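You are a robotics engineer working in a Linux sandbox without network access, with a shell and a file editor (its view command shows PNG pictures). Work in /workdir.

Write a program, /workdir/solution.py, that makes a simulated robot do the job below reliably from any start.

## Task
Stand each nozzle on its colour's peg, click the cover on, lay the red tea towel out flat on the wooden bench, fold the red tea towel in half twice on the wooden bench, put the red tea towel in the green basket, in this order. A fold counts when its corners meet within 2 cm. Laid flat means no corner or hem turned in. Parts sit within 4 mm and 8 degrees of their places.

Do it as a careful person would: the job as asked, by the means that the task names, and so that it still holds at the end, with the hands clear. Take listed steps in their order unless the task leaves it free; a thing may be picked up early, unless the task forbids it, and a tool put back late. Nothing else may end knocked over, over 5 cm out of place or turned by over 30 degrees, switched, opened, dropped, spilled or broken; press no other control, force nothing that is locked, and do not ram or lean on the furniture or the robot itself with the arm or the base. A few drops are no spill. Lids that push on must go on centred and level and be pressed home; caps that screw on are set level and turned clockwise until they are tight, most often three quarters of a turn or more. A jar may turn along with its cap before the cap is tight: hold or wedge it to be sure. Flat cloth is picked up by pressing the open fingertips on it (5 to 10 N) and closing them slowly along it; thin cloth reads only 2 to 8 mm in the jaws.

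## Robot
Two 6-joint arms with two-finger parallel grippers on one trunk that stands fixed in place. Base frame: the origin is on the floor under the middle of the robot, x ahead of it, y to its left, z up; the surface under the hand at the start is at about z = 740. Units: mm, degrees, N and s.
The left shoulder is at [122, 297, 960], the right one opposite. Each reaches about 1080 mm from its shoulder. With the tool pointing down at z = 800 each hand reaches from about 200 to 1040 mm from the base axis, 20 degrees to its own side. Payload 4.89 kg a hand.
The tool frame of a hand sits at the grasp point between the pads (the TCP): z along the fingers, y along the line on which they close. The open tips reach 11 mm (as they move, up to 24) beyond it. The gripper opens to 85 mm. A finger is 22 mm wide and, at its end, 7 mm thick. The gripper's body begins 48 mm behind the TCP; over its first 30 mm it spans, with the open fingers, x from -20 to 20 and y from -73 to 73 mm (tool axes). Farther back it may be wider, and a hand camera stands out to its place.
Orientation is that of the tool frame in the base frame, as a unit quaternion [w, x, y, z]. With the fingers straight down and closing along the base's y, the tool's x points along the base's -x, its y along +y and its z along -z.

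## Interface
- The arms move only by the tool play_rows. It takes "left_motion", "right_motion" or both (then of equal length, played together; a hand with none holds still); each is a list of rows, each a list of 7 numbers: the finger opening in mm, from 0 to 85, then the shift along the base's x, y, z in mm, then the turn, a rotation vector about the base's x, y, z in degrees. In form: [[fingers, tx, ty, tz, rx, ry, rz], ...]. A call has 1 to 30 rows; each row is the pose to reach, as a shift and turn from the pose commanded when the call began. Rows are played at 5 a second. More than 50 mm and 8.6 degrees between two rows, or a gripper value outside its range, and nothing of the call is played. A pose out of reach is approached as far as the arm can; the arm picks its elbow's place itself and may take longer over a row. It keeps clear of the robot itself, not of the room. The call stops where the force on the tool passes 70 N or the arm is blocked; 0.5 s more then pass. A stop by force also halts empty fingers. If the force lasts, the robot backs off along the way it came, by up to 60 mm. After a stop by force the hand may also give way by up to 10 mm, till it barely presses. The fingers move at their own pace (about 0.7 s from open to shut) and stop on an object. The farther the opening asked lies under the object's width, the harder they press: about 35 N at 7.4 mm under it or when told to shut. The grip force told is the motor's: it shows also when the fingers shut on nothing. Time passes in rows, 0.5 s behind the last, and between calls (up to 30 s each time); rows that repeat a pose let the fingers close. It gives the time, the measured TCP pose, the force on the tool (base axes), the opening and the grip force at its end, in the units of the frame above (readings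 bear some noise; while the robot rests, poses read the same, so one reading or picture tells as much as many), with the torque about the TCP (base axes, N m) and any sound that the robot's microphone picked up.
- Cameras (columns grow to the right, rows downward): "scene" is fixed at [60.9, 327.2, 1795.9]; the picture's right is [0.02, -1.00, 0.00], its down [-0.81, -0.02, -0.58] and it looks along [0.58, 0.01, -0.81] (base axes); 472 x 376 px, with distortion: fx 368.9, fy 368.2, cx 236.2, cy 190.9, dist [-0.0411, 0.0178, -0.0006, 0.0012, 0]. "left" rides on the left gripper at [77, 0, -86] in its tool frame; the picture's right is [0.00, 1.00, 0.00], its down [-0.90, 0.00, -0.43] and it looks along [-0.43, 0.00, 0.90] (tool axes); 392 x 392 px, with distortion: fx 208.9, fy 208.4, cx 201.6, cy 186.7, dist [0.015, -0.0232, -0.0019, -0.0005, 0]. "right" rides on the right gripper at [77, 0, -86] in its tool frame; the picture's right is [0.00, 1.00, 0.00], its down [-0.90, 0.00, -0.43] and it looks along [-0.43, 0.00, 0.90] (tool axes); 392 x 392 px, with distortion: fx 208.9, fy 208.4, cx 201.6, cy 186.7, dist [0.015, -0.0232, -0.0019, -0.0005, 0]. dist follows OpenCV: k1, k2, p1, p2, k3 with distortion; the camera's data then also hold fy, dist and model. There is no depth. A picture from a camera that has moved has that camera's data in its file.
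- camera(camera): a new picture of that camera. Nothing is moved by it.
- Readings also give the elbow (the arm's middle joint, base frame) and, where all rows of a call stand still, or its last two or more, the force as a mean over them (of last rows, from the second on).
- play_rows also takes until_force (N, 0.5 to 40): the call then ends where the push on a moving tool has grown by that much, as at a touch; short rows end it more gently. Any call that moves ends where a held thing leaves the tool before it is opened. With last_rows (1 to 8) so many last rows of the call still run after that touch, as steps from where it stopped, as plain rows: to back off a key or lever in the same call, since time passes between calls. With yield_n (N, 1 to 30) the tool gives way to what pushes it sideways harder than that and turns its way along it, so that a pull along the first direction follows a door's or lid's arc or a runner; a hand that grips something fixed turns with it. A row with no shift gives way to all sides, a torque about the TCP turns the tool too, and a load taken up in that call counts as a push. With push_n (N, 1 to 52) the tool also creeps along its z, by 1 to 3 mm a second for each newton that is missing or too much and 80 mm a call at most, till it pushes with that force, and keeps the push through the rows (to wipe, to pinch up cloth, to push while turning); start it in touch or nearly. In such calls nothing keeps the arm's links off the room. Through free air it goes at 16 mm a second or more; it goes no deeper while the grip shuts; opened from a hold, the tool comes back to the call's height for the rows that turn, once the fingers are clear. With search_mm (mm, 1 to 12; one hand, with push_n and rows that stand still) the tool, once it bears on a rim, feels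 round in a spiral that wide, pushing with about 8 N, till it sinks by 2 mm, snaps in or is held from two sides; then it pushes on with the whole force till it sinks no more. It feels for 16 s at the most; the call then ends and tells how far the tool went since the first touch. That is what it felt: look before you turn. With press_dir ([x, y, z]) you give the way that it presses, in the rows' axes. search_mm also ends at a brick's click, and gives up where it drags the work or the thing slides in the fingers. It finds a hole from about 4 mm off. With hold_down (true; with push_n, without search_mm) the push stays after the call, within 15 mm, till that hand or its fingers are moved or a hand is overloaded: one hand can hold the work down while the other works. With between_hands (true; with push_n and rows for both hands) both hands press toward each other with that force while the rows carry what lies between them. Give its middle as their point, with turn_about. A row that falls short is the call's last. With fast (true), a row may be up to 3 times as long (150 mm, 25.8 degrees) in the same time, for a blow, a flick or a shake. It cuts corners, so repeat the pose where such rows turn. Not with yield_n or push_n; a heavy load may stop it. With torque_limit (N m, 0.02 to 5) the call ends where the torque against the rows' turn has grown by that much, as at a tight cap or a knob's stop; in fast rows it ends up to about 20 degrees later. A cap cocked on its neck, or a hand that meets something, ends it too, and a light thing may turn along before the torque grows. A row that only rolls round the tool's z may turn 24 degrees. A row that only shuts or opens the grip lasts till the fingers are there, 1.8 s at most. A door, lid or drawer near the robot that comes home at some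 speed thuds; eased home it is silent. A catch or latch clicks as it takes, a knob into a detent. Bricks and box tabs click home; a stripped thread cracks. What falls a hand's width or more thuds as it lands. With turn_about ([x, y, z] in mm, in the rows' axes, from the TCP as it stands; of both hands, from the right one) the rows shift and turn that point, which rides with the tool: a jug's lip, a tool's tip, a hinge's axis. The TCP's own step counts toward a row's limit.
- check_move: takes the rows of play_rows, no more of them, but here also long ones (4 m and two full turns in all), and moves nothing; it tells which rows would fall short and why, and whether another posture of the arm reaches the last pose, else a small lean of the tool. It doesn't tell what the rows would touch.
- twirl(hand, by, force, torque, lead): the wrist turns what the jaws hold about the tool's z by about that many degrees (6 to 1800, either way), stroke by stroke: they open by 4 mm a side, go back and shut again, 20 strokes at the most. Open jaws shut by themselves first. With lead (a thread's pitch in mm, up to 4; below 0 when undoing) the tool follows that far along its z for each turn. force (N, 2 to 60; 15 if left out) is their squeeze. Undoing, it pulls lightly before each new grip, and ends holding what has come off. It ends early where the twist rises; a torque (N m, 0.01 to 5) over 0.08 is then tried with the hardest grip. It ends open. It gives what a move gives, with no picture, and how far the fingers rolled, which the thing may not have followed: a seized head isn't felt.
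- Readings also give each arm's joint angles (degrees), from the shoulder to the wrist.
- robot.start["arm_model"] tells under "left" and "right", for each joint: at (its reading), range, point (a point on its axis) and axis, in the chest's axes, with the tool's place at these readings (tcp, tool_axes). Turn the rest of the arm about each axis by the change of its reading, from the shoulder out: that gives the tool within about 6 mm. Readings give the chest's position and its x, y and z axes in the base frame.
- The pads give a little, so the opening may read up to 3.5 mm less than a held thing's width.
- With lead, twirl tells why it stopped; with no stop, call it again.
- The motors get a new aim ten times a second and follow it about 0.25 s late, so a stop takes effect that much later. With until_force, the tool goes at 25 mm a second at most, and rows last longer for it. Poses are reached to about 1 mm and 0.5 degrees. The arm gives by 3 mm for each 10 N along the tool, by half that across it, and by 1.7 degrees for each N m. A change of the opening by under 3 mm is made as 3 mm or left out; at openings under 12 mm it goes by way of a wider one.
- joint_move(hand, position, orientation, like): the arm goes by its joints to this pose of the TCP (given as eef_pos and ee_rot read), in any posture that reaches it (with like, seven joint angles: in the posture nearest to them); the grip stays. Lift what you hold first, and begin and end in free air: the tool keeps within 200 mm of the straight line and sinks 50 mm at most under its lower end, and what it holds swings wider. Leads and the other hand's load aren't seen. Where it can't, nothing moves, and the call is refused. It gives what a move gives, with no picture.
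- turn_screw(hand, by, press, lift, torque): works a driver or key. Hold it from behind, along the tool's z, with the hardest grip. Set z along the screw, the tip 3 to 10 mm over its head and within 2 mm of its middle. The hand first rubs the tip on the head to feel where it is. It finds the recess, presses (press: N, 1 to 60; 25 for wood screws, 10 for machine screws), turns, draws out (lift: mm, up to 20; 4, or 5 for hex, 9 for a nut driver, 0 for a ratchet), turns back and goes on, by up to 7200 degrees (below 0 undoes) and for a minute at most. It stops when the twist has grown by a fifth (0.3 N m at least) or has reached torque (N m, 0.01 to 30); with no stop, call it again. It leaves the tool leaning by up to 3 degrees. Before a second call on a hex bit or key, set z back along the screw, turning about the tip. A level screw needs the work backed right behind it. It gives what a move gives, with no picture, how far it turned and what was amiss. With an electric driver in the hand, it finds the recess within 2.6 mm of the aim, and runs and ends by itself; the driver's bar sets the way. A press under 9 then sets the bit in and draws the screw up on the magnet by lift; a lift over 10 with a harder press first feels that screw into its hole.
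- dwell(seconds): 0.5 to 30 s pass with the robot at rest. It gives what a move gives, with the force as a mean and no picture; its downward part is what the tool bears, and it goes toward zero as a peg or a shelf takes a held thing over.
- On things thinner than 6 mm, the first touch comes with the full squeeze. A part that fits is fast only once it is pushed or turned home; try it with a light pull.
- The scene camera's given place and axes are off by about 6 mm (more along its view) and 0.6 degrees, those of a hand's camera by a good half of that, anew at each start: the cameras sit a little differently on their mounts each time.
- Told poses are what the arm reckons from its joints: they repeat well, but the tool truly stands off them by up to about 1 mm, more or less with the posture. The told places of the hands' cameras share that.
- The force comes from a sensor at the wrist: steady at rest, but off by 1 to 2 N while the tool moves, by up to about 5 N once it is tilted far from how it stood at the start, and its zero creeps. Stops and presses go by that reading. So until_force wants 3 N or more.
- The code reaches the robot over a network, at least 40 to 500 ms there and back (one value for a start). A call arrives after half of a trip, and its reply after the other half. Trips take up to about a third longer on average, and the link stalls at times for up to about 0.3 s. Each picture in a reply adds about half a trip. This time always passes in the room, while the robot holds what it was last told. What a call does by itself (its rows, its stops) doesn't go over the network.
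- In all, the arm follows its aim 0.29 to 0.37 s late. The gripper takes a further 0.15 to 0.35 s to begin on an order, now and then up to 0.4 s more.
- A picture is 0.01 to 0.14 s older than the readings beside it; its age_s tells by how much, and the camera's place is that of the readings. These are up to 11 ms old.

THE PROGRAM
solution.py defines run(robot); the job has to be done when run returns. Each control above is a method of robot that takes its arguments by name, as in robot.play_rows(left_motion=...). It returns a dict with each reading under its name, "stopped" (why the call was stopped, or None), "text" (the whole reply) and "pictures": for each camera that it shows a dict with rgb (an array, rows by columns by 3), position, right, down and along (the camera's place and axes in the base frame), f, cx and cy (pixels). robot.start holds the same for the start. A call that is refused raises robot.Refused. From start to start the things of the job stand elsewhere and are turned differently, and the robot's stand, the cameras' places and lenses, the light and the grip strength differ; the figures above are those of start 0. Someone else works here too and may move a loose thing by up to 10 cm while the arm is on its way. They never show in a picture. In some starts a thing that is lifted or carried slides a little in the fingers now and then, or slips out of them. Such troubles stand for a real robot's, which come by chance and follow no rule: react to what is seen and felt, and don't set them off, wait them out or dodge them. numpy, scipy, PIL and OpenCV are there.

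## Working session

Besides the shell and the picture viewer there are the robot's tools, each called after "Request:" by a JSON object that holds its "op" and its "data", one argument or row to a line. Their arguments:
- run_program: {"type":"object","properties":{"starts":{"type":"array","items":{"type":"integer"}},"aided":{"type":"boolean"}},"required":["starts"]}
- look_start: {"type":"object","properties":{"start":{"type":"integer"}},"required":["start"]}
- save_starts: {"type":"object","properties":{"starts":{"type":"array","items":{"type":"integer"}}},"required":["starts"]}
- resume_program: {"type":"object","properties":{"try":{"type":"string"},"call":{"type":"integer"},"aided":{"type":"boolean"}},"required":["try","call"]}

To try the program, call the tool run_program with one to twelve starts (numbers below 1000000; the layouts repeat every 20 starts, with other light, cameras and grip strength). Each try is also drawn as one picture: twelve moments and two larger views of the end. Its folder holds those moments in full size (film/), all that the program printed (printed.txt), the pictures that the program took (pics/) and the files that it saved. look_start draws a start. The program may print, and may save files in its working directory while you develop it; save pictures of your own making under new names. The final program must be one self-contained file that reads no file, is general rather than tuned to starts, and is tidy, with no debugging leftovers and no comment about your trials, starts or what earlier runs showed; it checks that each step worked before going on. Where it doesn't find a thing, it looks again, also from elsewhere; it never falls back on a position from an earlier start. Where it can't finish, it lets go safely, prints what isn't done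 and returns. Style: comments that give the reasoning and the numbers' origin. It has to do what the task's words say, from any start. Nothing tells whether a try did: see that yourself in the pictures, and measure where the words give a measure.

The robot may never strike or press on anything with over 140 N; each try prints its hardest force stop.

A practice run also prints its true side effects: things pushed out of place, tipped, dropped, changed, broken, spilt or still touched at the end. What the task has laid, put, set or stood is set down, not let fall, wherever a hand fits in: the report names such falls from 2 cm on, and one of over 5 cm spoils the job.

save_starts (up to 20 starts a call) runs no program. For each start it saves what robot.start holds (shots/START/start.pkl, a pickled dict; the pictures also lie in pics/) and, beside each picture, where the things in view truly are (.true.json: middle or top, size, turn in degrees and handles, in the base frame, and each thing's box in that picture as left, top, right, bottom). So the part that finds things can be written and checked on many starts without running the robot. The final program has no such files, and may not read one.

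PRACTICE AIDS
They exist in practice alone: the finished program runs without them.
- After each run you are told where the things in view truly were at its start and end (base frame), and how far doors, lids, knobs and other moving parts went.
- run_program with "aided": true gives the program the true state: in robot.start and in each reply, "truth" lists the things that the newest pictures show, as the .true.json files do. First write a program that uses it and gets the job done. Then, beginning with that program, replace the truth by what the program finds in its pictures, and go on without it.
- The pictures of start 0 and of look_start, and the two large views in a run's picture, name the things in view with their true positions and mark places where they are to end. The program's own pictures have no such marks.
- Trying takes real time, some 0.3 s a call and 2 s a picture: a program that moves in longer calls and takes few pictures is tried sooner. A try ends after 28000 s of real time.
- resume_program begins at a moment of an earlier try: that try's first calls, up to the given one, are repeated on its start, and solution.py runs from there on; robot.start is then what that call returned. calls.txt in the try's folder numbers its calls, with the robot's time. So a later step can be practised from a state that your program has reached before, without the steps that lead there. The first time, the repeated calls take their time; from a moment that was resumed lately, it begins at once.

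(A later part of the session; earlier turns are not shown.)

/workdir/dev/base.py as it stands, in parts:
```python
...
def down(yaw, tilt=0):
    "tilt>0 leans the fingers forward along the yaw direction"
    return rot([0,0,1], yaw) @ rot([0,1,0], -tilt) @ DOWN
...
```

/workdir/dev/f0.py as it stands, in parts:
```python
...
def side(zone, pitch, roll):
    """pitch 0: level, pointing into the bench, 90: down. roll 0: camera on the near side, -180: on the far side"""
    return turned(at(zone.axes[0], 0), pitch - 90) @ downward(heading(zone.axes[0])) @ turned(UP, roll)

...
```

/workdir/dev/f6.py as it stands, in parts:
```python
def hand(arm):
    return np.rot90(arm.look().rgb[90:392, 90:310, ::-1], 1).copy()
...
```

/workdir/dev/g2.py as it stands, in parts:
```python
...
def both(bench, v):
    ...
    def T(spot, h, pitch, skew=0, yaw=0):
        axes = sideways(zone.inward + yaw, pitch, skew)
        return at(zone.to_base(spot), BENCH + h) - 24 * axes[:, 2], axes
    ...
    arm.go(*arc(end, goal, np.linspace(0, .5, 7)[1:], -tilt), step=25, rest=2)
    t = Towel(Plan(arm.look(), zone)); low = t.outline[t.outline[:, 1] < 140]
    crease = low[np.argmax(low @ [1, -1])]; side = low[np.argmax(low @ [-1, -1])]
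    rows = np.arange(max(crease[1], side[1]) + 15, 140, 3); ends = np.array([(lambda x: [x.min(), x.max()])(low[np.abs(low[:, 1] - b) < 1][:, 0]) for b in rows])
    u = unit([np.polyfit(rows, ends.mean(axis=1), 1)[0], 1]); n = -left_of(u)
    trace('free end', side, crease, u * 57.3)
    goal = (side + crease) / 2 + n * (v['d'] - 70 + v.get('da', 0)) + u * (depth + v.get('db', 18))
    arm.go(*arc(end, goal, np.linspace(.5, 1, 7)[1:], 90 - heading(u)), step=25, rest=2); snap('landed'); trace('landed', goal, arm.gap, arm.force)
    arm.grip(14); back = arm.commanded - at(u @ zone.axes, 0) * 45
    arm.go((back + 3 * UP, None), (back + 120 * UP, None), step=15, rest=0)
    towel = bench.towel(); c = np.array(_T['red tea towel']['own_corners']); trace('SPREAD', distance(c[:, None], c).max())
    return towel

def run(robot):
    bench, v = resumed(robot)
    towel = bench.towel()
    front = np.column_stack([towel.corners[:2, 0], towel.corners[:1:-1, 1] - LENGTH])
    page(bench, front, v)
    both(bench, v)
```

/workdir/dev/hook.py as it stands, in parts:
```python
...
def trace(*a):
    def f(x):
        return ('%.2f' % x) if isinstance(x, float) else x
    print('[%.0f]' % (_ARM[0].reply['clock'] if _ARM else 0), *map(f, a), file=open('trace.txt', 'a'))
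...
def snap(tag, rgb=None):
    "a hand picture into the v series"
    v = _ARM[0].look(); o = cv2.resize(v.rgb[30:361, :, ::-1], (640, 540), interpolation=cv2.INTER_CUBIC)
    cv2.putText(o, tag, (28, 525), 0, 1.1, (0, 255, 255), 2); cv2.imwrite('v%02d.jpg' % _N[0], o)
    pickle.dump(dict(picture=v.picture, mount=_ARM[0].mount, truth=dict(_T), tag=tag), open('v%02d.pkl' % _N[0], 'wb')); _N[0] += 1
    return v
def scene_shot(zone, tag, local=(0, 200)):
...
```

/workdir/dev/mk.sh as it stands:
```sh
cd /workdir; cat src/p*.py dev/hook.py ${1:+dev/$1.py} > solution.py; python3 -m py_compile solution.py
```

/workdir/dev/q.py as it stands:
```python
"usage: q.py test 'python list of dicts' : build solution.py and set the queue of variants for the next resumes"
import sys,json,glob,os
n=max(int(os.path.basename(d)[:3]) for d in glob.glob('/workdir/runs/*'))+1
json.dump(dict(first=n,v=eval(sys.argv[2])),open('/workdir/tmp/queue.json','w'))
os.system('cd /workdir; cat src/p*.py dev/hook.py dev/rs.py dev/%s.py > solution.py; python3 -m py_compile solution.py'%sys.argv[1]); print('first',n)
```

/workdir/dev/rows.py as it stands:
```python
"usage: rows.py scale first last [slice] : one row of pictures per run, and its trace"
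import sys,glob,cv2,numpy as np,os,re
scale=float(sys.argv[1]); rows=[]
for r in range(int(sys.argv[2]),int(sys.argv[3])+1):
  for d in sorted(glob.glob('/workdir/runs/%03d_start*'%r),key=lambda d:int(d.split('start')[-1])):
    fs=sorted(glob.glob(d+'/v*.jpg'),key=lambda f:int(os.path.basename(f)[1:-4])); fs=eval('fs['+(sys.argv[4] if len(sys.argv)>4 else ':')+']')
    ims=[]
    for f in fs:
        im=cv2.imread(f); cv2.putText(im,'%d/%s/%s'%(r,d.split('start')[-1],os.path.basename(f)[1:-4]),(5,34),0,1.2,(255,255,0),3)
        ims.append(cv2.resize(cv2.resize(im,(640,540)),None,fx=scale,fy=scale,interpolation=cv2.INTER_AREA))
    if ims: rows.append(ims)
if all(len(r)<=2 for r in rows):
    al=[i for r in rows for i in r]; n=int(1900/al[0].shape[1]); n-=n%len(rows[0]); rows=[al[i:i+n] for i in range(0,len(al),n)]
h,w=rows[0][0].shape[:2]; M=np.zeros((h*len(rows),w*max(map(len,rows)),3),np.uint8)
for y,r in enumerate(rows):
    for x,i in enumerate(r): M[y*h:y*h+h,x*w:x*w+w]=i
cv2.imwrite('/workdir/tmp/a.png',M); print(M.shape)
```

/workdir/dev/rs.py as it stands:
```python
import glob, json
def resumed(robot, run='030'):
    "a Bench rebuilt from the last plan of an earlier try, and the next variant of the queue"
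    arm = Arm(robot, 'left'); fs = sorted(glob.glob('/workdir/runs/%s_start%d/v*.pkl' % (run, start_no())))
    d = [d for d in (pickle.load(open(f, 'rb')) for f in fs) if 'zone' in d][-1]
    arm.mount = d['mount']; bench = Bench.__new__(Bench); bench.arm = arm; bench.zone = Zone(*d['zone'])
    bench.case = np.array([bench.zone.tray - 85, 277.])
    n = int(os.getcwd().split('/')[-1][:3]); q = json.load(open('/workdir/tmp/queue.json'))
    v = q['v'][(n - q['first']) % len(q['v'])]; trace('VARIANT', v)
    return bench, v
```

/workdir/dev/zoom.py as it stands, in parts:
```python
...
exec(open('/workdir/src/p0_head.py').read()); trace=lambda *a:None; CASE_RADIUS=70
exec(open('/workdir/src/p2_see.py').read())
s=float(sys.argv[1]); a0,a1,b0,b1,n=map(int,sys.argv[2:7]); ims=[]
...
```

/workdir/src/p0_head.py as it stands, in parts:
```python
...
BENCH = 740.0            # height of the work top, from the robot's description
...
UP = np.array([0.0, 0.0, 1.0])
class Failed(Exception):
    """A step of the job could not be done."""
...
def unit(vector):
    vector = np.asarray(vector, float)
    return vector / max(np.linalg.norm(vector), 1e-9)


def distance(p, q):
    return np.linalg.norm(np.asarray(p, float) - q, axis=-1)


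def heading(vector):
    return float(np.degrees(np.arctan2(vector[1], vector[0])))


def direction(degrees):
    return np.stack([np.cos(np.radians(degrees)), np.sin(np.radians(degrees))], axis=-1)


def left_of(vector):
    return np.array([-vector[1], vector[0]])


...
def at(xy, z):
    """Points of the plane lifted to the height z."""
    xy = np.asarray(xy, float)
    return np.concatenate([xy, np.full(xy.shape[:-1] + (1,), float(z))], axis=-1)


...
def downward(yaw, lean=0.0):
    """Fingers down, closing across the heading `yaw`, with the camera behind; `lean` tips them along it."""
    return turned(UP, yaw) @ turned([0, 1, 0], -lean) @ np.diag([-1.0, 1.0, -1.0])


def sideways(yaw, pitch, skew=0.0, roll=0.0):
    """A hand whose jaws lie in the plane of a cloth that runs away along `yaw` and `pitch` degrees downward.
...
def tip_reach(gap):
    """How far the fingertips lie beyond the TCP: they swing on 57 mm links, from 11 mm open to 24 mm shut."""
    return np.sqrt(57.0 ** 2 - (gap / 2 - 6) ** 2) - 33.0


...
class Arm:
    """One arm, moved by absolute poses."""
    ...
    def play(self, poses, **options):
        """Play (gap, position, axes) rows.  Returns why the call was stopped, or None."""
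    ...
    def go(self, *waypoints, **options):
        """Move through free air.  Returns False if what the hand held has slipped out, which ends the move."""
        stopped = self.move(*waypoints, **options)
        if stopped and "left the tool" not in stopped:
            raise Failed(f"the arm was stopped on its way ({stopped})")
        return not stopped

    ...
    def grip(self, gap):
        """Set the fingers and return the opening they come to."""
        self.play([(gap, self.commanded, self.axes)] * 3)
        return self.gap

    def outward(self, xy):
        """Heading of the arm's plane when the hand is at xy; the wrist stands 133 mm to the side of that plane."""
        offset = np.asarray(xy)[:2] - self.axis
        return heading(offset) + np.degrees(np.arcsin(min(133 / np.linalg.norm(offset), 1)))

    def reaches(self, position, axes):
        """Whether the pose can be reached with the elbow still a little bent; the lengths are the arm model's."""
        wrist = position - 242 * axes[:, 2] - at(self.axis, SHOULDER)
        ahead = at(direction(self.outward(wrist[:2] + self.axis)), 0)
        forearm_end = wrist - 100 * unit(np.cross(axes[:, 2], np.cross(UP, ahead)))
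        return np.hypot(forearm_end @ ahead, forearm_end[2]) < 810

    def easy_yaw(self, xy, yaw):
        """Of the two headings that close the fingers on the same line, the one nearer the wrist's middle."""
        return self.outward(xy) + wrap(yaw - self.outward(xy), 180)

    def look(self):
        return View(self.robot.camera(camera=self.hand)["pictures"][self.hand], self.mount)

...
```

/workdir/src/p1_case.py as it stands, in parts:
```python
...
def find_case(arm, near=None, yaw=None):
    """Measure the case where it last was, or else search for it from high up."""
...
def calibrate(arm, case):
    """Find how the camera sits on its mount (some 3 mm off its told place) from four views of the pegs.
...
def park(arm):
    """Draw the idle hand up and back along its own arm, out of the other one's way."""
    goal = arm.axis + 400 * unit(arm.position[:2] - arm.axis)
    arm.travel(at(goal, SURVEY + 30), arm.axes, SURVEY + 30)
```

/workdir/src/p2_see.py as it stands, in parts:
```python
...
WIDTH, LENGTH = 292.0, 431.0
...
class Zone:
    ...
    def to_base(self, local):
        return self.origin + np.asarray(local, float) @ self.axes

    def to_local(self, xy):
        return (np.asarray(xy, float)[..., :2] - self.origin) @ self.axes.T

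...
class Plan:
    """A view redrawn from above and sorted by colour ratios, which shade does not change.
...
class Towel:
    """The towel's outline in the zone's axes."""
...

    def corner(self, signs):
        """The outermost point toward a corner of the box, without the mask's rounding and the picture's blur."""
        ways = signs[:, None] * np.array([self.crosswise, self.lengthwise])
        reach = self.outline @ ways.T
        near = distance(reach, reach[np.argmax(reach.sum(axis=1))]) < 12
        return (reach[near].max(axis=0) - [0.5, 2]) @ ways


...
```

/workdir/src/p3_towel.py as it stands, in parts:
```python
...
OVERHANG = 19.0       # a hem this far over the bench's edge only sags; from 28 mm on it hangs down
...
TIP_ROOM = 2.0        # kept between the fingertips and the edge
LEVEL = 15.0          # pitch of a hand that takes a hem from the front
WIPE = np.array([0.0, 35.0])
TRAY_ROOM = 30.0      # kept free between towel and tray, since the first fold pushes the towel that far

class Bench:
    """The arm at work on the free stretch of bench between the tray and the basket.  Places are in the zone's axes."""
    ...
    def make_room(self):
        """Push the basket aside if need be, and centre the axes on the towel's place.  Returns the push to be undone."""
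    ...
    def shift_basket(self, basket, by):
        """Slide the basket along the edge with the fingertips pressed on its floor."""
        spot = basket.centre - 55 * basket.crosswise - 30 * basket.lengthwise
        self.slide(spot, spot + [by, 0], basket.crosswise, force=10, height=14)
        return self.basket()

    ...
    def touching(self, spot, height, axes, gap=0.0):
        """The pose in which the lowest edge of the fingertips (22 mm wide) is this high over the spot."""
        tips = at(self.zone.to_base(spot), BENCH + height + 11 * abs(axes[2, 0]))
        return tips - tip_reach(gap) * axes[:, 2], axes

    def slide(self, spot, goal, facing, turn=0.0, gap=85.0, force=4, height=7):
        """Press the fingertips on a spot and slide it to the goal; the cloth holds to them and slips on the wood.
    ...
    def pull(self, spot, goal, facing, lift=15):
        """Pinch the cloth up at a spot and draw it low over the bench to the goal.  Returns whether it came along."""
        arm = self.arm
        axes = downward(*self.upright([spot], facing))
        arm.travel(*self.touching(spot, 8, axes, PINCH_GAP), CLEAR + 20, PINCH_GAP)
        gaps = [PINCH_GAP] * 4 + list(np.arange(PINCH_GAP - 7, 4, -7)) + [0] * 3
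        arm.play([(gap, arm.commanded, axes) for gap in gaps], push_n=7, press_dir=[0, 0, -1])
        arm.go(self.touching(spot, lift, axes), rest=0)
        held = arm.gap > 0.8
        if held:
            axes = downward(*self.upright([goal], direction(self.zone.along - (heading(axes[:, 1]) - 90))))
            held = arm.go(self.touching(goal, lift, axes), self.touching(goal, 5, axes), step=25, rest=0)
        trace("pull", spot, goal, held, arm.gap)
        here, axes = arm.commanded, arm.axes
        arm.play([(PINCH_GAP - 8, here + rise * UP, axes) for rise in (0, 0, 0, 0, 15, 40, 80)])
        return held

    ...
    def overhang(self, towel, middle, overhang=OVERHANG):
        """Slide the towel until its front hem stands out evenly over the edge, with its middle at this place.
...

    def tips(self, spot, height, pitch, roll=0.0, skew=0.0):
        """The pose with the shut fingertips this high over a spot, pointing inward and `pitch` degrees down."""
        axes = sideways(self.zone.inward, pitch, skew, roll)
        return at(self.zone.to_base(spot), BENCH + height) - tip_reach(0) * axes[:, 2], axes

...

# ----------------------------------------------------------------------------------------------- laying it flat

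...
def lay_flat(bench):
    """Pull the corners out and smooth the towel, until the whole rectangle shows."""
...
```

```bash
cd /workdir && python3 dev/rows.py 0.58 35 36 3:; cat runs/03[56]_start3/trace.txt | grep -vE "slide|cone" | sed 's/seen.*//' | cut -c1-170
```

```text
(626, 1855, 3)
[132] VARIANT {'d0': 20, 'over': 18, 'd': 45, 'oh': 17, 'tilt': -8, 'lane': -60}
[134] TOWEL 0 run [[141, 415], [-142, 412], [-145, -21], [145, -13]] [1, 1, -8, -11] 0.97 8 
[159] hem 123.58 2.80 [ 0.1 -2.5 -0.8]
[178] TOWEL 1 both [[133, 272], [-120, 402], [-159, -24], [-158, -29]] [1, 1, -16, 9] 0.60 33 
[188] TOWEL 2 both [[133, 280], [-116, 417], [-164, -15], [-166, -12]] [1, 1, -3, 16] 0.61 33 
[201] hem -117.67 2.40 [-2.2  0.4 -4.7]
[222] SCENE strip [[-133, 26, 1], [-131, 29, 3], [-104, 446, 26], [-109, 456, 12]]
[227] TOWEL 5 run [[-132, 28], [-131, 32], [-131, 254], [-126, 276]] [1, 3, 196, 189] 0.29 201 
[227] free end [-131.   31.] [ 6. 20.] [11.4 56.2]
[232] landed [-80.4  63.3] 2.40 [ 1.  -1.8 -2. ]
[241] TOWEL 7 both [[-134, 28], [-131, 32], [-122, 29], [-129, 45]] [1, 3, 14, 26] 0.26 26 
[241] SPREAD 30.51
[132] VARIANT {'d0': 20, 'over': 18, 'd': 30, 'oh': 17, 'tilt': -11, 'lane': -60}
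[134] TOWEL 0 run [[141, 415], [-142, 412], [-145, -21], [145, -13]] [1, 1, -8, -11] 0.97 8 
[159] hem 121.57 2.80 [-0.2 -3.2 -2. ]
[178] TOWEL 1 both [[136, 279], [-120, 403], [-158, -24], [-146, -34]] [1, 1, -15, 13] 0.61 30 
[189] TOWEL 2 both [[137, 287], [-117, 418], [-161, -16], [-154, -16]] [1, 1, -3, 21] 0.62 31 
[201] hem -131.23 2.80 [-4.5  2.7 -4.4]
[222] SCENE strip [[-163, 24, 1], [-140, 23, 4], [-88, 439, 26], [-100, 454, 11]]
[227] TOWEL 5 run [[-162, 31], [-139, 28], [-125, 252], [-126, 277]] [1, 4, 196, 187] 0.33 197 
[227] free end [-159.   32.] [-4. -5.] [ 7.8 56.8]
[232] landed [-116.8   50.6] 2.40 [ 0.1 -2.3 -1.4]
[241] TOWEL 7 both [[-162, 32], [-139, 29], [-143, 27], [-160, 37]] [1, 4, 5, 15] 0.27 35 
[241] SPREAD 24.54
```

View /workdir/tmp/a.png

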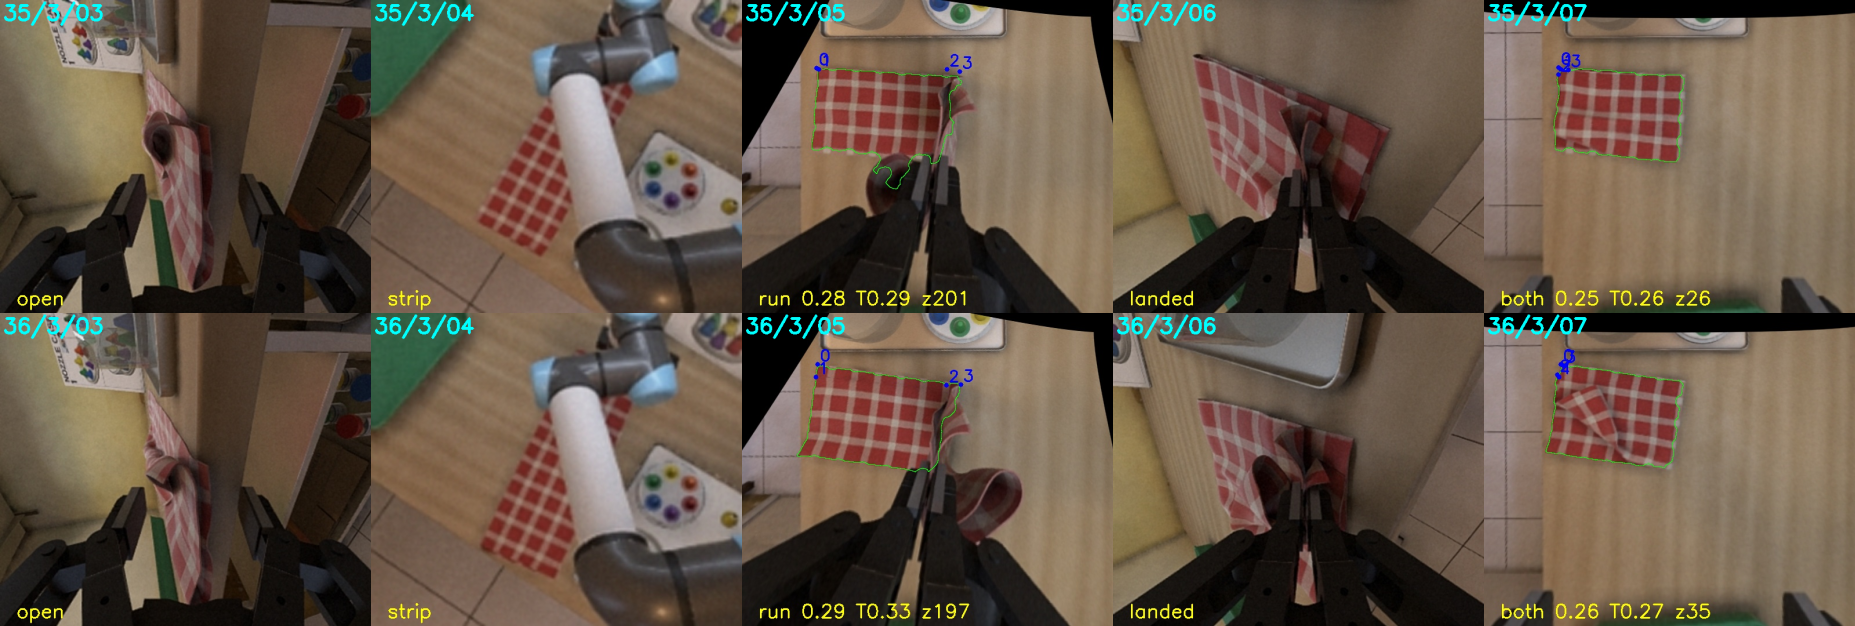

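```bash
cd /workdir && python3 - <<'E'
s=open('dev/g2.py').read()
s=s.replace("""    arm.grip(14); back""","""    arm.grip(v.get('open', 14)); back""")
s=s.replace("""    arm.go((back + 3 * UP, None), (back + 120 * UP, None), step=15, rest=0)
    towel = bench.towel(); c = np.array(_T['red tea towel']['own_corners']); trace('SPREAD', distance(c[:, None], c).max())
    return towel
""","""    arm.go((back + 3 * UP, None), step=15, rest=0); snap('let go'); spread_now()
    arm.go(T(goal - 45 * u, 60, 45), T(goal, 120, 90), rest=0)
    corner = side; out = unit(-u - n); yaw = arm.easy_yaw(zone.to_base(corner), heading(out @ zone.axes) + 90); ax = downward(yaw)
    arm.go(bench.touching(corner - 60 * out, 60, ax), bench.touching(corner - 55 * out, 18, ax), bench.touching(corner - 25 * out, 11, ax), bench.touching(corner + 20 * out, 9, ax), bench.touching(corner + 20 * out, 60, ax), gap=0, step=15, rest=0)
    towel = bench.towel(); spread_now()
    return towel

def spread_now():
    c = np.array(_T['red tea towel']['own_corners']); z = _Z[0]
    trace('SPREAD', distance(c[:, None, :2], c[:, :2]).max(), distance(c[:, None], c).max(), np.c_[z.to_local(c), c[:, 2] - 740].round().astype(int).tolist())
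_Z = []
""")
s=s.replace("    bench, v = resumed(robot)\n","    bench, v = resumed(robot); _Z.append(bench.zone)\n")
open('dev/g2.py','w').write(s)
E
python3 dev/q.py g2 "[dict(d0=20,over=18,d=52,oh=17,tilt=-6,lane=-50,ep=25,eh=17,open=12,db=14,**{'in':0})]"
```

```text
first 37
```

Request:
{"op": "resume_program", "data": {
  "try": "030_start3",
  "call": 56,
  "aided": true
}}

```text
start 3: the program ran to its end; ended at 255 s after 38 calls; force stops 0; side effects: none; picture: runs/037_start3/film.png
truly, at the start (base frame, mm): red piping nozzle middle [477.0, 197.0, 766.0], turned -135.0 degrees; orange piping nozzle middle [368.0, 222.0, 766.0], turned -135.0 degrees; yellow piping nozzle middle [544.0, 130.0, 766.0], turned -135.0 degrees; green piping nozzle middle [410.0, 264.0, 766.0], turned -135.0 degrees; blue piping nozzle middle [502.0, 88.0, 766.0], turned -135.0 degrees; purple piping nozzle middle [435.0, 155.0, 766.0], turned -135.0 degrees; case cover middle [504.0, 334.0, 784.0], turned -135.0 degrees; red tea towel middle [741.0, 460.0, 759.0], its own corners [[838.0, 461.0, 741.0], [822.0, 387.0, 741.0], [622.0, 502.0, 741.0], [749.0, 606.0, 741.0]], 26% lying open; wooden bench top [890.0, 327.0, 740.0], turned -135.0 degrees; towel basket top [1032.0, 706.0, 744.0], turned -139.0 degrees; nozzle leaflet middle [855.0, -64.0, 873.0], turned -138.0 degrees; nozzle case middle [614.0, 224.0, 765.0], turned -135.0 degrees; nozzle tray middle [511.0, 231.0, 746.0], turned -135.0 degrees
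truly, at the end (base frame, mm): red piping nozzle middle [477.0, 197.0, 766.0], turned -135.0 degrees; orange piping nozzle middle [368.0, 222.0, 766.0], turned -135.0 degrees; yellow piping nozzle middle [544.0, 130.0, 766.0], turned -135.0 degrees; green piping nozzle middle [410.0, 264.0, 766.0], turned -135.0 degrees; blue piping nozzle middle [502.0, 88.0, 766.0], turned -135.0 degrees; purple piping nozzle middle [435.0, 155.0, 766.0], turned -135.0 degrees; case cover middle [504.0, 334.0, 784.0], turned -135.0 degrees; red tea towel middle [645.0, 486.0, 745.0], its own corners [[521.0, 506.0, 741.0], [525.0, 501.0, 742.0], [522.0, 516.0, 743.0], [524.0, 501.0, 754.0]], 26% lying open; wooden bench top [890.0, 327.0, 740.0], turned -135.0 degrees; towel basket top [1032.0, 706.0, 744.0], turned -139.0 degrees; nozzle case middle [614.0, 224.0, 765.0], turned -135.0 degrees
```

Request:
{"op": "resume_program", "data": {
  "try": "030_start11",
  "call": 66,
  "aided": true
}}

```text
start 11: the program ran to its end; ended at 235 s after 38 calls; force stops 0; side effects: towel basket was pushed out of place; picture: runs/038_start11/film.png
truly, at the start (base frame, mm): red piping nozzle middle [583.0, 233.0, 766.0], turned -135.0 degrees; orange piping nozzle middle [474.0, 257.0, 766.0], turned -135.0 degrees; yellow piping nozzle middle [651.0, 165.0, 766.0], turned -135.0 degrees; green piping nozzle middle [516.0, 300.0, 766.0], turned -135.0 degrees; blue piping nozzle middle [608.0, 123.0, 766.0], turned -135.0 degrees; purple piping nozzle middle [541.0, 190.0, 766.0], turned -135.0 degrees; case cover middle [610.0, 370.0, 784.0], turned -135.0 degrees; red tea towel middle [846.0, 495.0, 759.0], its own corners [[944.0, 497.0, 741.0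], [928.0, 422.0, 741.0], [731.0, 543.0, 741.0], [847.0, 643.0, 741.0]], 26% lying open; wooden bench top [996.0, 362.0, 740.0], turned -135.0 degrees; towel basket top [1039.0, 665.0, 744.0], turned -111.0 degrees; nozzle tray middle [617.0, 267.0, 746.0], turned -135.0 degrees; nozzle case middle [721.0, 260.0, 765.0], turned -135.0 degrees
truly, at the end (base frame, mm): red piping nozzle middle [583.0, 233.0, 766.0], turned -135.0 degrees; orange piping nozzle middle [474.0, 257.0, 766.0], turned -135.0 degrees; yellow piping nozzle middle [651.0, 165.0, 766.0], turned -135.0 degrees; green piping nozzle middle [516.0, 300.0, 766.0], turned -135.0 degrees; blue piping nozzle middle [608.0, 123.0, 766.0], turned -135.0 degrees; purple piping nozzle middle [541.0, 190.0, 766.0], turned -135.0 degrees; case cover middle [610.0, 370.0, 784.0], turned -135.0 degrees; red tea towel middle [748.0, 525.0, 745.0], its own corners [[622.0, 543.0, 741.0], [626.0, 540.0, 743.0], [630.0, 554.0, 742.0], [626.0, 532.0, 755.0]], 26% lying open; wooden bench top [996.0, 362.0, 740.0], turned -135.0 degrees; towel basket top [1083.0, 709.0, 744.0], turned -111.0 degrees; nozzle case middle [721.0, 260.0, 765.0], turned -135.0 degrees
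```

```bash
cd /workdir && python3 dev/rows.py 0.58 37 38 ' [1,2,3,4][0]*0+3:' ; cat runs/03[78]_start*/trace.txt | grep -vE "slide|cone" | sed 's/seen.*//' | cut -c1-170
```

```text
(626, 2226, 3)
[132] VARIANT {'d0': 20, 'over': 18, 'd': 52, 'oh': 17, 'tilt': -6, 'lane': -50, 'ep': 25, 'eh': 17, 'open': 12, 'db': 14, 'in': 0}
[134] TOWEL 0 run [[141, 415], [-142, 412], [-145, -21], [145, -13]] [1, 1, -8, -11] 0.97 8 
[159] hem 123.58 2.80 [ 0.3 -3.1 -0.3]
[178] TOWEL 1 both [[133, 271], [-119, 403], [-160, -23], [-161, -28]] [1, 1, -16, 10] 0.61 33 
[188] TOWEL 2 both [[134, 281], [-115, 420], [-165, -14], [-167, -9]] [1, 1, 0, 16] 0.61 33 
[207] hem -111.61 3.20 [-3.   1.7 -4.9]
[228] SCENE strip [[-127, 5, 1], [-128, 11, 3], [-99, 431, 28], [-105, 438, 14]]
[233] TOWEL 5 run [[-126, 8], [-128, 15], [-118, 244], [-106, 263]] [1, 3, 200, 189] 0.29 203 
[233] free end [-125.   12.] [14.  1.] [ 4.3 57.1]
[238] landed [-71.3  35.9] 2.80 [ 0.6 -2.6 -3.8]
[243] SPREAD 15.30 18.71 [[-127, 9, 1], [-128, 15, 2], [-119, 3, 3], [-128, 15, 14]]
[254] TOWEL 8 both [[-127, 9], [-128, 15], [-119, 3], [-128, 15]] [1, 2, 3, 14] 0.26 26 
[254] SPREAD 15.30 18.71 [[-127, 9, 1], [-128, 15, 2], [-119, 3, 3], [-128, 15, 14]]
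[136] VARIANT {'d0': 20, 'over': 18, 'd': 52, 'oh': 17, 'tilt': -6, 'lane': -50, 'ep': 25, 'eh': 17, 'open': 12, 'db': 14, 'in': 0}
[137] TOWEL 0 run [[140, 420], [-147, 413], [-138, -13], [150, -12]] [2, 1, -10, 0] 0.99 7 
[151] hem 128.77 1.60 [-0.4  0.5  5.6]
[168] TOWEL 1 both [[140, 283], [-125, 405], [-154, -19], [-159, -20]] [2, 1, -13, 20] 0.63 32 
[177] TOWEL 2 both [[141, 293], [-121, 421], [-159, -11], [-164, -3]] [2, 1, -1, 19] 0.62 32 
[192] hem -109.30 4.00 [-3.8  4.5 -0.6]
[212] SCENE strip [[-130, -3, 1], [-129, 2, 3], [-99, 419, 23], [-107, 431, 3]]
[216] TOWEL 5 run [[-129, 2], [-129, 7], [-116, 235], [-113, 261]] [1, 3, 195, 182] 0.30 198 
[216] free end [-128.    7.] [10. -7.] [ 3.6 57.2]
[220] landed [-75.2  28.7] 3.20 [ 1.3 -0.3  0.6]
[224] SPREAD 22.20 26.25 [[-130, 3, 1], [-129, 7, 3], [-116, 2, 3], [-134, 15, 17]]
[235] TOWEL 8 both [[-130, 3], [-129, 7], [-116, 1], [-135, 13]] [1, 3, 2, 15] 0.26 24 
[235] SPREAD 22.36 25.87 [[-130, 3, 1], [-129, 7, 3], [-116, 1, 2], [-135, 13, 15]]
```

View /workdir/tmp/a.png

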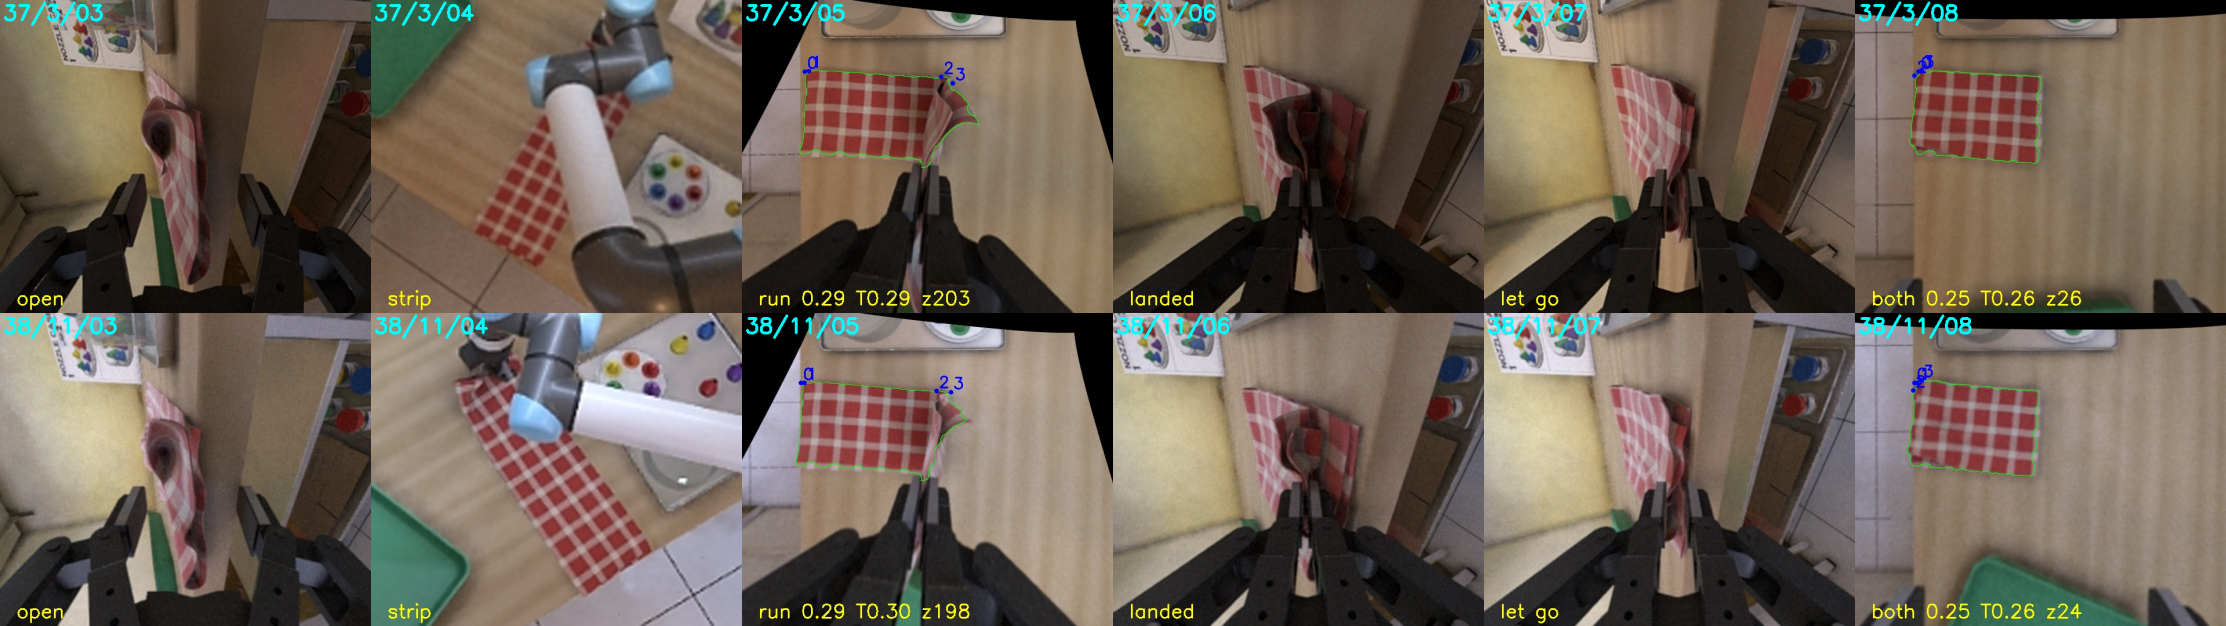

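```bash
cd /workdir && cp src/p4_fold.py dev/old_p4.py && cp src/p3_towel.py dev/old_p3.py && python3 - <<'E'
s=open('src/p3_towel.py').read()
a=s.index("    def tips(self, spot"); b=s.index("# ----------------------------------------------------------------------------------------------- laying it flat")
s=s[:a]+'''    def tips(self, spot, height, pitch, yaw=0.0, skew=0.0, roll=0.0):
        """The pose with the shut fingertips this high over a spot, pointing inward and `pitch` degrees down."""
        axes = sideways(self.zone.inward + yaw, pitch, skew, roll)
        return at(self.zone.to_base(spot), BENCH + height) - tip_reach(0) * axes[:, 2], axes

    def way_to_front(self, along, roll=0.0):
        """From above to a level hand in front of the bench; the wrist rolls on the way."""
        return [self.tips((along, -60), 200, 90), self.tips((along, -60), 140, 55, roll=roll / 2),
                self.tips((along, -70), 60, LEVEL, roll=roll)]

    def take_hem(self, along, skew=0.0, roll=0.0):
        """Take the overhanging hem by its faces, with the fingertips just off the edge.

        Returns where the tips are.  If they shut on nothing the hand goes back up and None is returned.
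        """
        arm, spot = self.arm, np.array([along, -TIP_ROOM - 11 * abs(np.sin(np.radians(skew)))])
        arm.go(*self.way_to_front(along, roll), gap=60, rest=0)
        arm.go(*[self.tips(spot - [0, back], 0, LEVEL, 0, skew, roll) for back in (65, 0)], step=20)
        arm.play([(gap, arm.commanded, arm.axes) for gap in (45, 30, 20, 10, 0, 0, 0)])
        trace("hem", along, arm.gap, arm.force)
        if arm.gap > CLOTH_GAP:
            return spot
        self.let_go(40, roll)
        return None

    def let_go(self, gap=14.0, roll=0.0):
        """Open a little, draw the fingers straight back off the hem and return to the upright hand."""
        arm = self.arm
        arm.grip(gap)
        back = arm.commanded - 50 * unit(arm.axes[:, 2] * [1, 1, 0]) + 3 * UP
        arm.go((back, None), step=15, rest=0)
        arm.go(*self.way_to_front(self.zone.to_local(back)[0], roll)[::-1], rest=0)


'''+s[b:]
s=s.replace('WIPE = np.array([0.0, 35.0])\n','CLOTH_GAP = 0.8       # empty jaws read 0, one layer from 1.2 mm\n')
s=s.replace("held = arm.gap > 0.8","held = arm.gap > CLOTH_GAP")
open('src/p3_towel.py','w').write(s)

s=open('src/p2_see.py').read()
s=s.replace('''    def corner(self, signs):
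        """The outermost''','''    def side(self, sign, start, stop):
        """A line through the near (-1) or far (1) side of the outline between two distances from the edge.

        Returns the point at which it meets the edge, and its direction, leading inward.
        """
        rows = [row for row in np.arange(int(start), stop, 3) if (self.outline[:, 1] == row).any()]
        if len(rows) < 8:
            raise Failed("the towel does not lie as expected")
        slope, offset = np.polyfit(rows, [sign * (sign * self.outline[self.outline[:, 1] == row, 0]).max() for row in rows], 1)
        return np.array([offset, 0.0]), unit([slope, 1])

    def corner(self, signs):
        """The outermost''')
open('src/p2_see.py','w').write(s)
E
cat > src/p4_fold.py <<'E'


# ------------------------------------------------------------------------------------------------------ folding
#
# One hand cannot hold a whole hem straight, but it can hold half of one.  So the front hem is doubled first; hung from
# there the towel falls into its first fold, and the same hold then carries that end over for the second.

HOLD = 52.0       # a doubled hem is held this far from its corners: farther and they splay, nearer and the crease flops
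STRIP, PACK = np.array([WIDTH / 2, LENGTH]), np.array([WIDTH / 2, LENGTH / 2])


def half_circle(start, goal, height, shares):
    """Spots and heights along an arch; shares run from 0 to 1."""
    cos, sin = direction(180 * shares).T
    return zip(start + np.outer((1 - cos) / 2, goal - start), height * sin, shares)


def hanging_tilt(size):
    """Cloth held off its middle hangs with its centre under the fingers, turned by this angle."""
    return heading([size[1] / 2 - OVERHANG, size[0] / 2 - HOLD])


def turn_corner_over(bench, front):
    """Take the far front corner and turn it over, like a page, onto the near one."""
    start = bench.take_hem(front[1, 0] - 20, roll=-180)
    if start is None:
        return False
    # The turn drags the near corner 15 mm ahead of it and 10 mm outward.
    goal = start + front[0] - front[1] + [2 * 20, 0] + P.get('shift', [-12, -12])
    arch = half_circle(start, goal, 0.85 * distance(start, goal) / 2, np.linspace(0, 1, 13)[1:])
    held = bench.arm.go(*[bench.tips(spot, height + 14 * share, LEVEL, roll=-180 * (1 - share))
                          for spot, height, share in arch], step=25)
    bench.let_go(16)
    return held


def doubled_hem(bench):
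    """Draw the half-turned towel in until its hem no longer hangs.  Returns the place to hold and the towel's direction.

    The front corners droop, so they are told from the near side and the rear hem, which still lie flat.
    """
    for _ in range(3):
        towel = bench.towel()
        foot, inward = towel.side(-1, 90, 370)
        across, reach = (towel.outline - foot) @ -left_of(inward), (towel.outline - foot) @ inward
        rear = foot + inward * (np.median(reach[(abs(across - 40) < 25) & (reach > 300)]) - 1.5)
        hold = rear - LENGTH * inward - HOLD * left_of(inward)
        trace("cone", rear, inward * 57.3, hold, across[reach < 40].min())
        if hold[1] > -OVERHANG - 2:
            break
        spot = rear - 70 * inward - 60 * left_of(inward)
        bench.slide(spot, spot + inward * (5 - OVERHANG - hold[1]), -left_of(inward), gap=50)
    return hold, inward


def hang_and_draw_in(bench, start, skew, end):
    """Let the towel hang from the doubled hem, then draw it in over the edge, which sweeps both layers straight."""
    tips, lane, tilt = bench.tips, end[0], hanging_tilt(STRIP)
    lift = [tips(start + [0, 8], 30, 35, 0, skew), tips(start + [0, 33], 100, 90)]
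    lift += [tips((lane, inward), height, 90, 0, -tilt) for inward, height in [(60, 280), (40, LENGTH + 24), (-50, LENGTH + 24)]]
    draw = [tips((lane, inward), 40, 90, 0, -tilt) for inward in (-50, 20)]
    draw += [tips((lane, inward), height, 90, tilt) for inward, height in [(100, 30), (end[1] - 30, 30), (end[1], 12)]]
    return bench.arm.go(*lift, step=25, rest=3) and bench.arm.go(*draw, step=20, rest=5)


def carry_over(bench, start, depth):
    """Carry the strip's held end in an arch onto its free end, which the camera measures from the top."""
    arm, tilt = bench.arm, hanging_tilt(STRIP)
    goal = start - (LENGTH - 2 * depth) * direction(90 - tilt)
    rise = half_circle(start, goal, 170, np.linspace(0, 0.5, 7)[1:])
    held = arm.go(*[bench.tips(spot, 12 + height, 90, tilt) for spot, height, _ in rise], step=25, rest=2)
    strip = Towel(Plan(arm.look(), bench.zone))
    foot, inward = strip.side(-1, 45, 150)
    lying = strip.outline[strip.outline[:, 1] < 100]
    across, reach = (lying - foot) @ -left_of(inward), (lying - foot) @ inward
    width, end = np.median(across[across > 100]), np.median(reach[(abs(across - HOLD) < 25) & (reach < 80)])
    trace("free end", foot, inward * 57.3, width, end)
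    # The bend behind the fingers gives up 14 mm when it is let go.
    goal = foot + inward * (end + depth + P.get('db', 14)) - left_of(inward) * (width / 2 - 70 + HOLD + P.get('da', 0))
    fall = half_circle(start, goal, 170, np.linspace(0.5, 1, 7)[1:])
    held &= arm.go(*[bench.tips(spot, 17 + height, np.interp(share, [0.5, 0.9], [90, 25]), 90 - heading(inward))
                     for spot, height, share in fall], step=25, rest=2)
    bench.let_go(12)
    return held


def fold_twice(bench, towel):
    towel, front = bench.overhang(towel, 0)
    turn_corner_over(bench, front)
    hold, inward = doubled_hem(bench)
    skew = 90 - heading(inward)
    start = bench.take_hem(hold[0] - hold[1] * inward[0], skew)
    depth = start[1] - hold[1]
    end = np.array([bench.zone.tray + 125, LENGTH - depth + 5])
    hang_and_draw_in(bench, start, skew, end)
    carry_over(bench, end, depth)
    return bench.towel()


# ------------------------------------------------------------------------------------------------------- basket

def into_basket(bench, front, basket):
    """Take the folded towel by its open end and lay it along the basket, far end first."""
    arm, tilt = bench.arm, hanging_tilt(PACK)
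    # Turned 6 degrees and set 10 mm toward the robot it still lies on the floor, and asks less of the arm's reach.
    lengthwise = direction(heading(basket.lengthwise) - P.get('yaw', 4))
    centre, yaw = basket.centre - 8 * basket.crosswise, 90 - heading(lengthwise) + tilt

    def route(skew):
        return [bench.tips(centre + ahead * direction(90 - yaw), height, pitch, yaw, skew - tilt) for ahead, height, pitch in
                [(90, 290, 30), (105, 245, 30), (90, 205, 30), (50, 165, 30), (-65, 60, 50), (-88, 30, 55)]]

    skew = next((skew for skew in range(0, 30, 5) if all(arm.reaches(*pose) for pose in route(skew))), 30)
    start = bench.take_hem(front[0, 0] + HOLD, skew)
    lift = [bench.tips(start + [0, inward], height, pitch, tilt, skew - tilt)
            for inward, height, pitch in [(15, 55, 45), (120, 210, 50), (160, 290, 45)]]
    held = arm.go(*lift, *route(skew)[:2], step=25, rest=5)
    scene_shot(bench.zone, "over", basket.centre)
    held = held and arm.go(*route(skew)[2:], step=15)
    trace("laid", skew, held, arm.gap, arm.force, arm.position - route(skew)[-1][0], arm.reply["left_joint angles"])
    scene_shot(bench.zone, "down", basket.centre)
    arm.grip(16)
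    back = arm.commanded - 45 * arm.axes[:, 2]
    arm.go((back, None), (back + 120 * UP, None), step=15, rest=0)
E
cat >> dev/hook.py <<'E'
P = {}
def spread_now(z, tag, origin=0):
    w = _T.get('red tea towel')
    if not w: return
    c = np.array(w['own_corners'])
    trace('SPREAD', tag, '%.0f %.0f' % (distance(c[:, None, :2], c[:, :2]).max(), distance(c[:, None], c).max()), np.c_[z.to_local(c) - origin, c[:, 2] - 740].round().astype(int).tolist(), w['lies_open'], int(w['top_z'] - 740))
_move = Arm.move
def _move2(self, *w, **k):
    st = _move(self, *w, **k); goal = np.asarray(w[-1][0], float)
    if not k.get('until_force') and not k.get('push_n') and k.get('rest', 1) and (st or distance(self.position, goal) > 8):
        trace('SHORT', sys._getframe(2).f_code.co_name, st, self.position - goal, self.reply[self.hand + '_joint angles'], self.reply['text'][-200:].replace('\n', ' '))
    return st
Arm.move = _move2
E
cat > dev/t2.py <<'E'
def finish(bench, towel, pushed=0):
    spread_now(bench.zone, 'folded'); trace('pack', towel.length, towel.width)
    if towel.length > 260 or towel.width > 190: return
    if pushed: bench.shift_basket(bench.basket(), -pushed)
    basket = bench.basket()
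    towel, front = bench.overhang(bench.towel(), -50, OVERHANG + 3); spread_now(bench.zone, 'slid')
    into_basket(bench, front, basket)
    basket = bench.basket(); snap('end'); spread_now(bench.zone, 'END', basket.centre)

def run(robot):
    arm = Arm(robot, "left")
    park(Arm(robot, "right"))
    case = find_case(arm); calibrate(arm, case); case = find_case(arm, case.centre)
    bench = Bench(arm, case)
    pushed = bench.make_room()
    towel = lay_flat(bench)
    finish(bench, fold_twice(bench, towel), pushed)
E
sh dev/mk.sh t2
```

```text
(no output)
```

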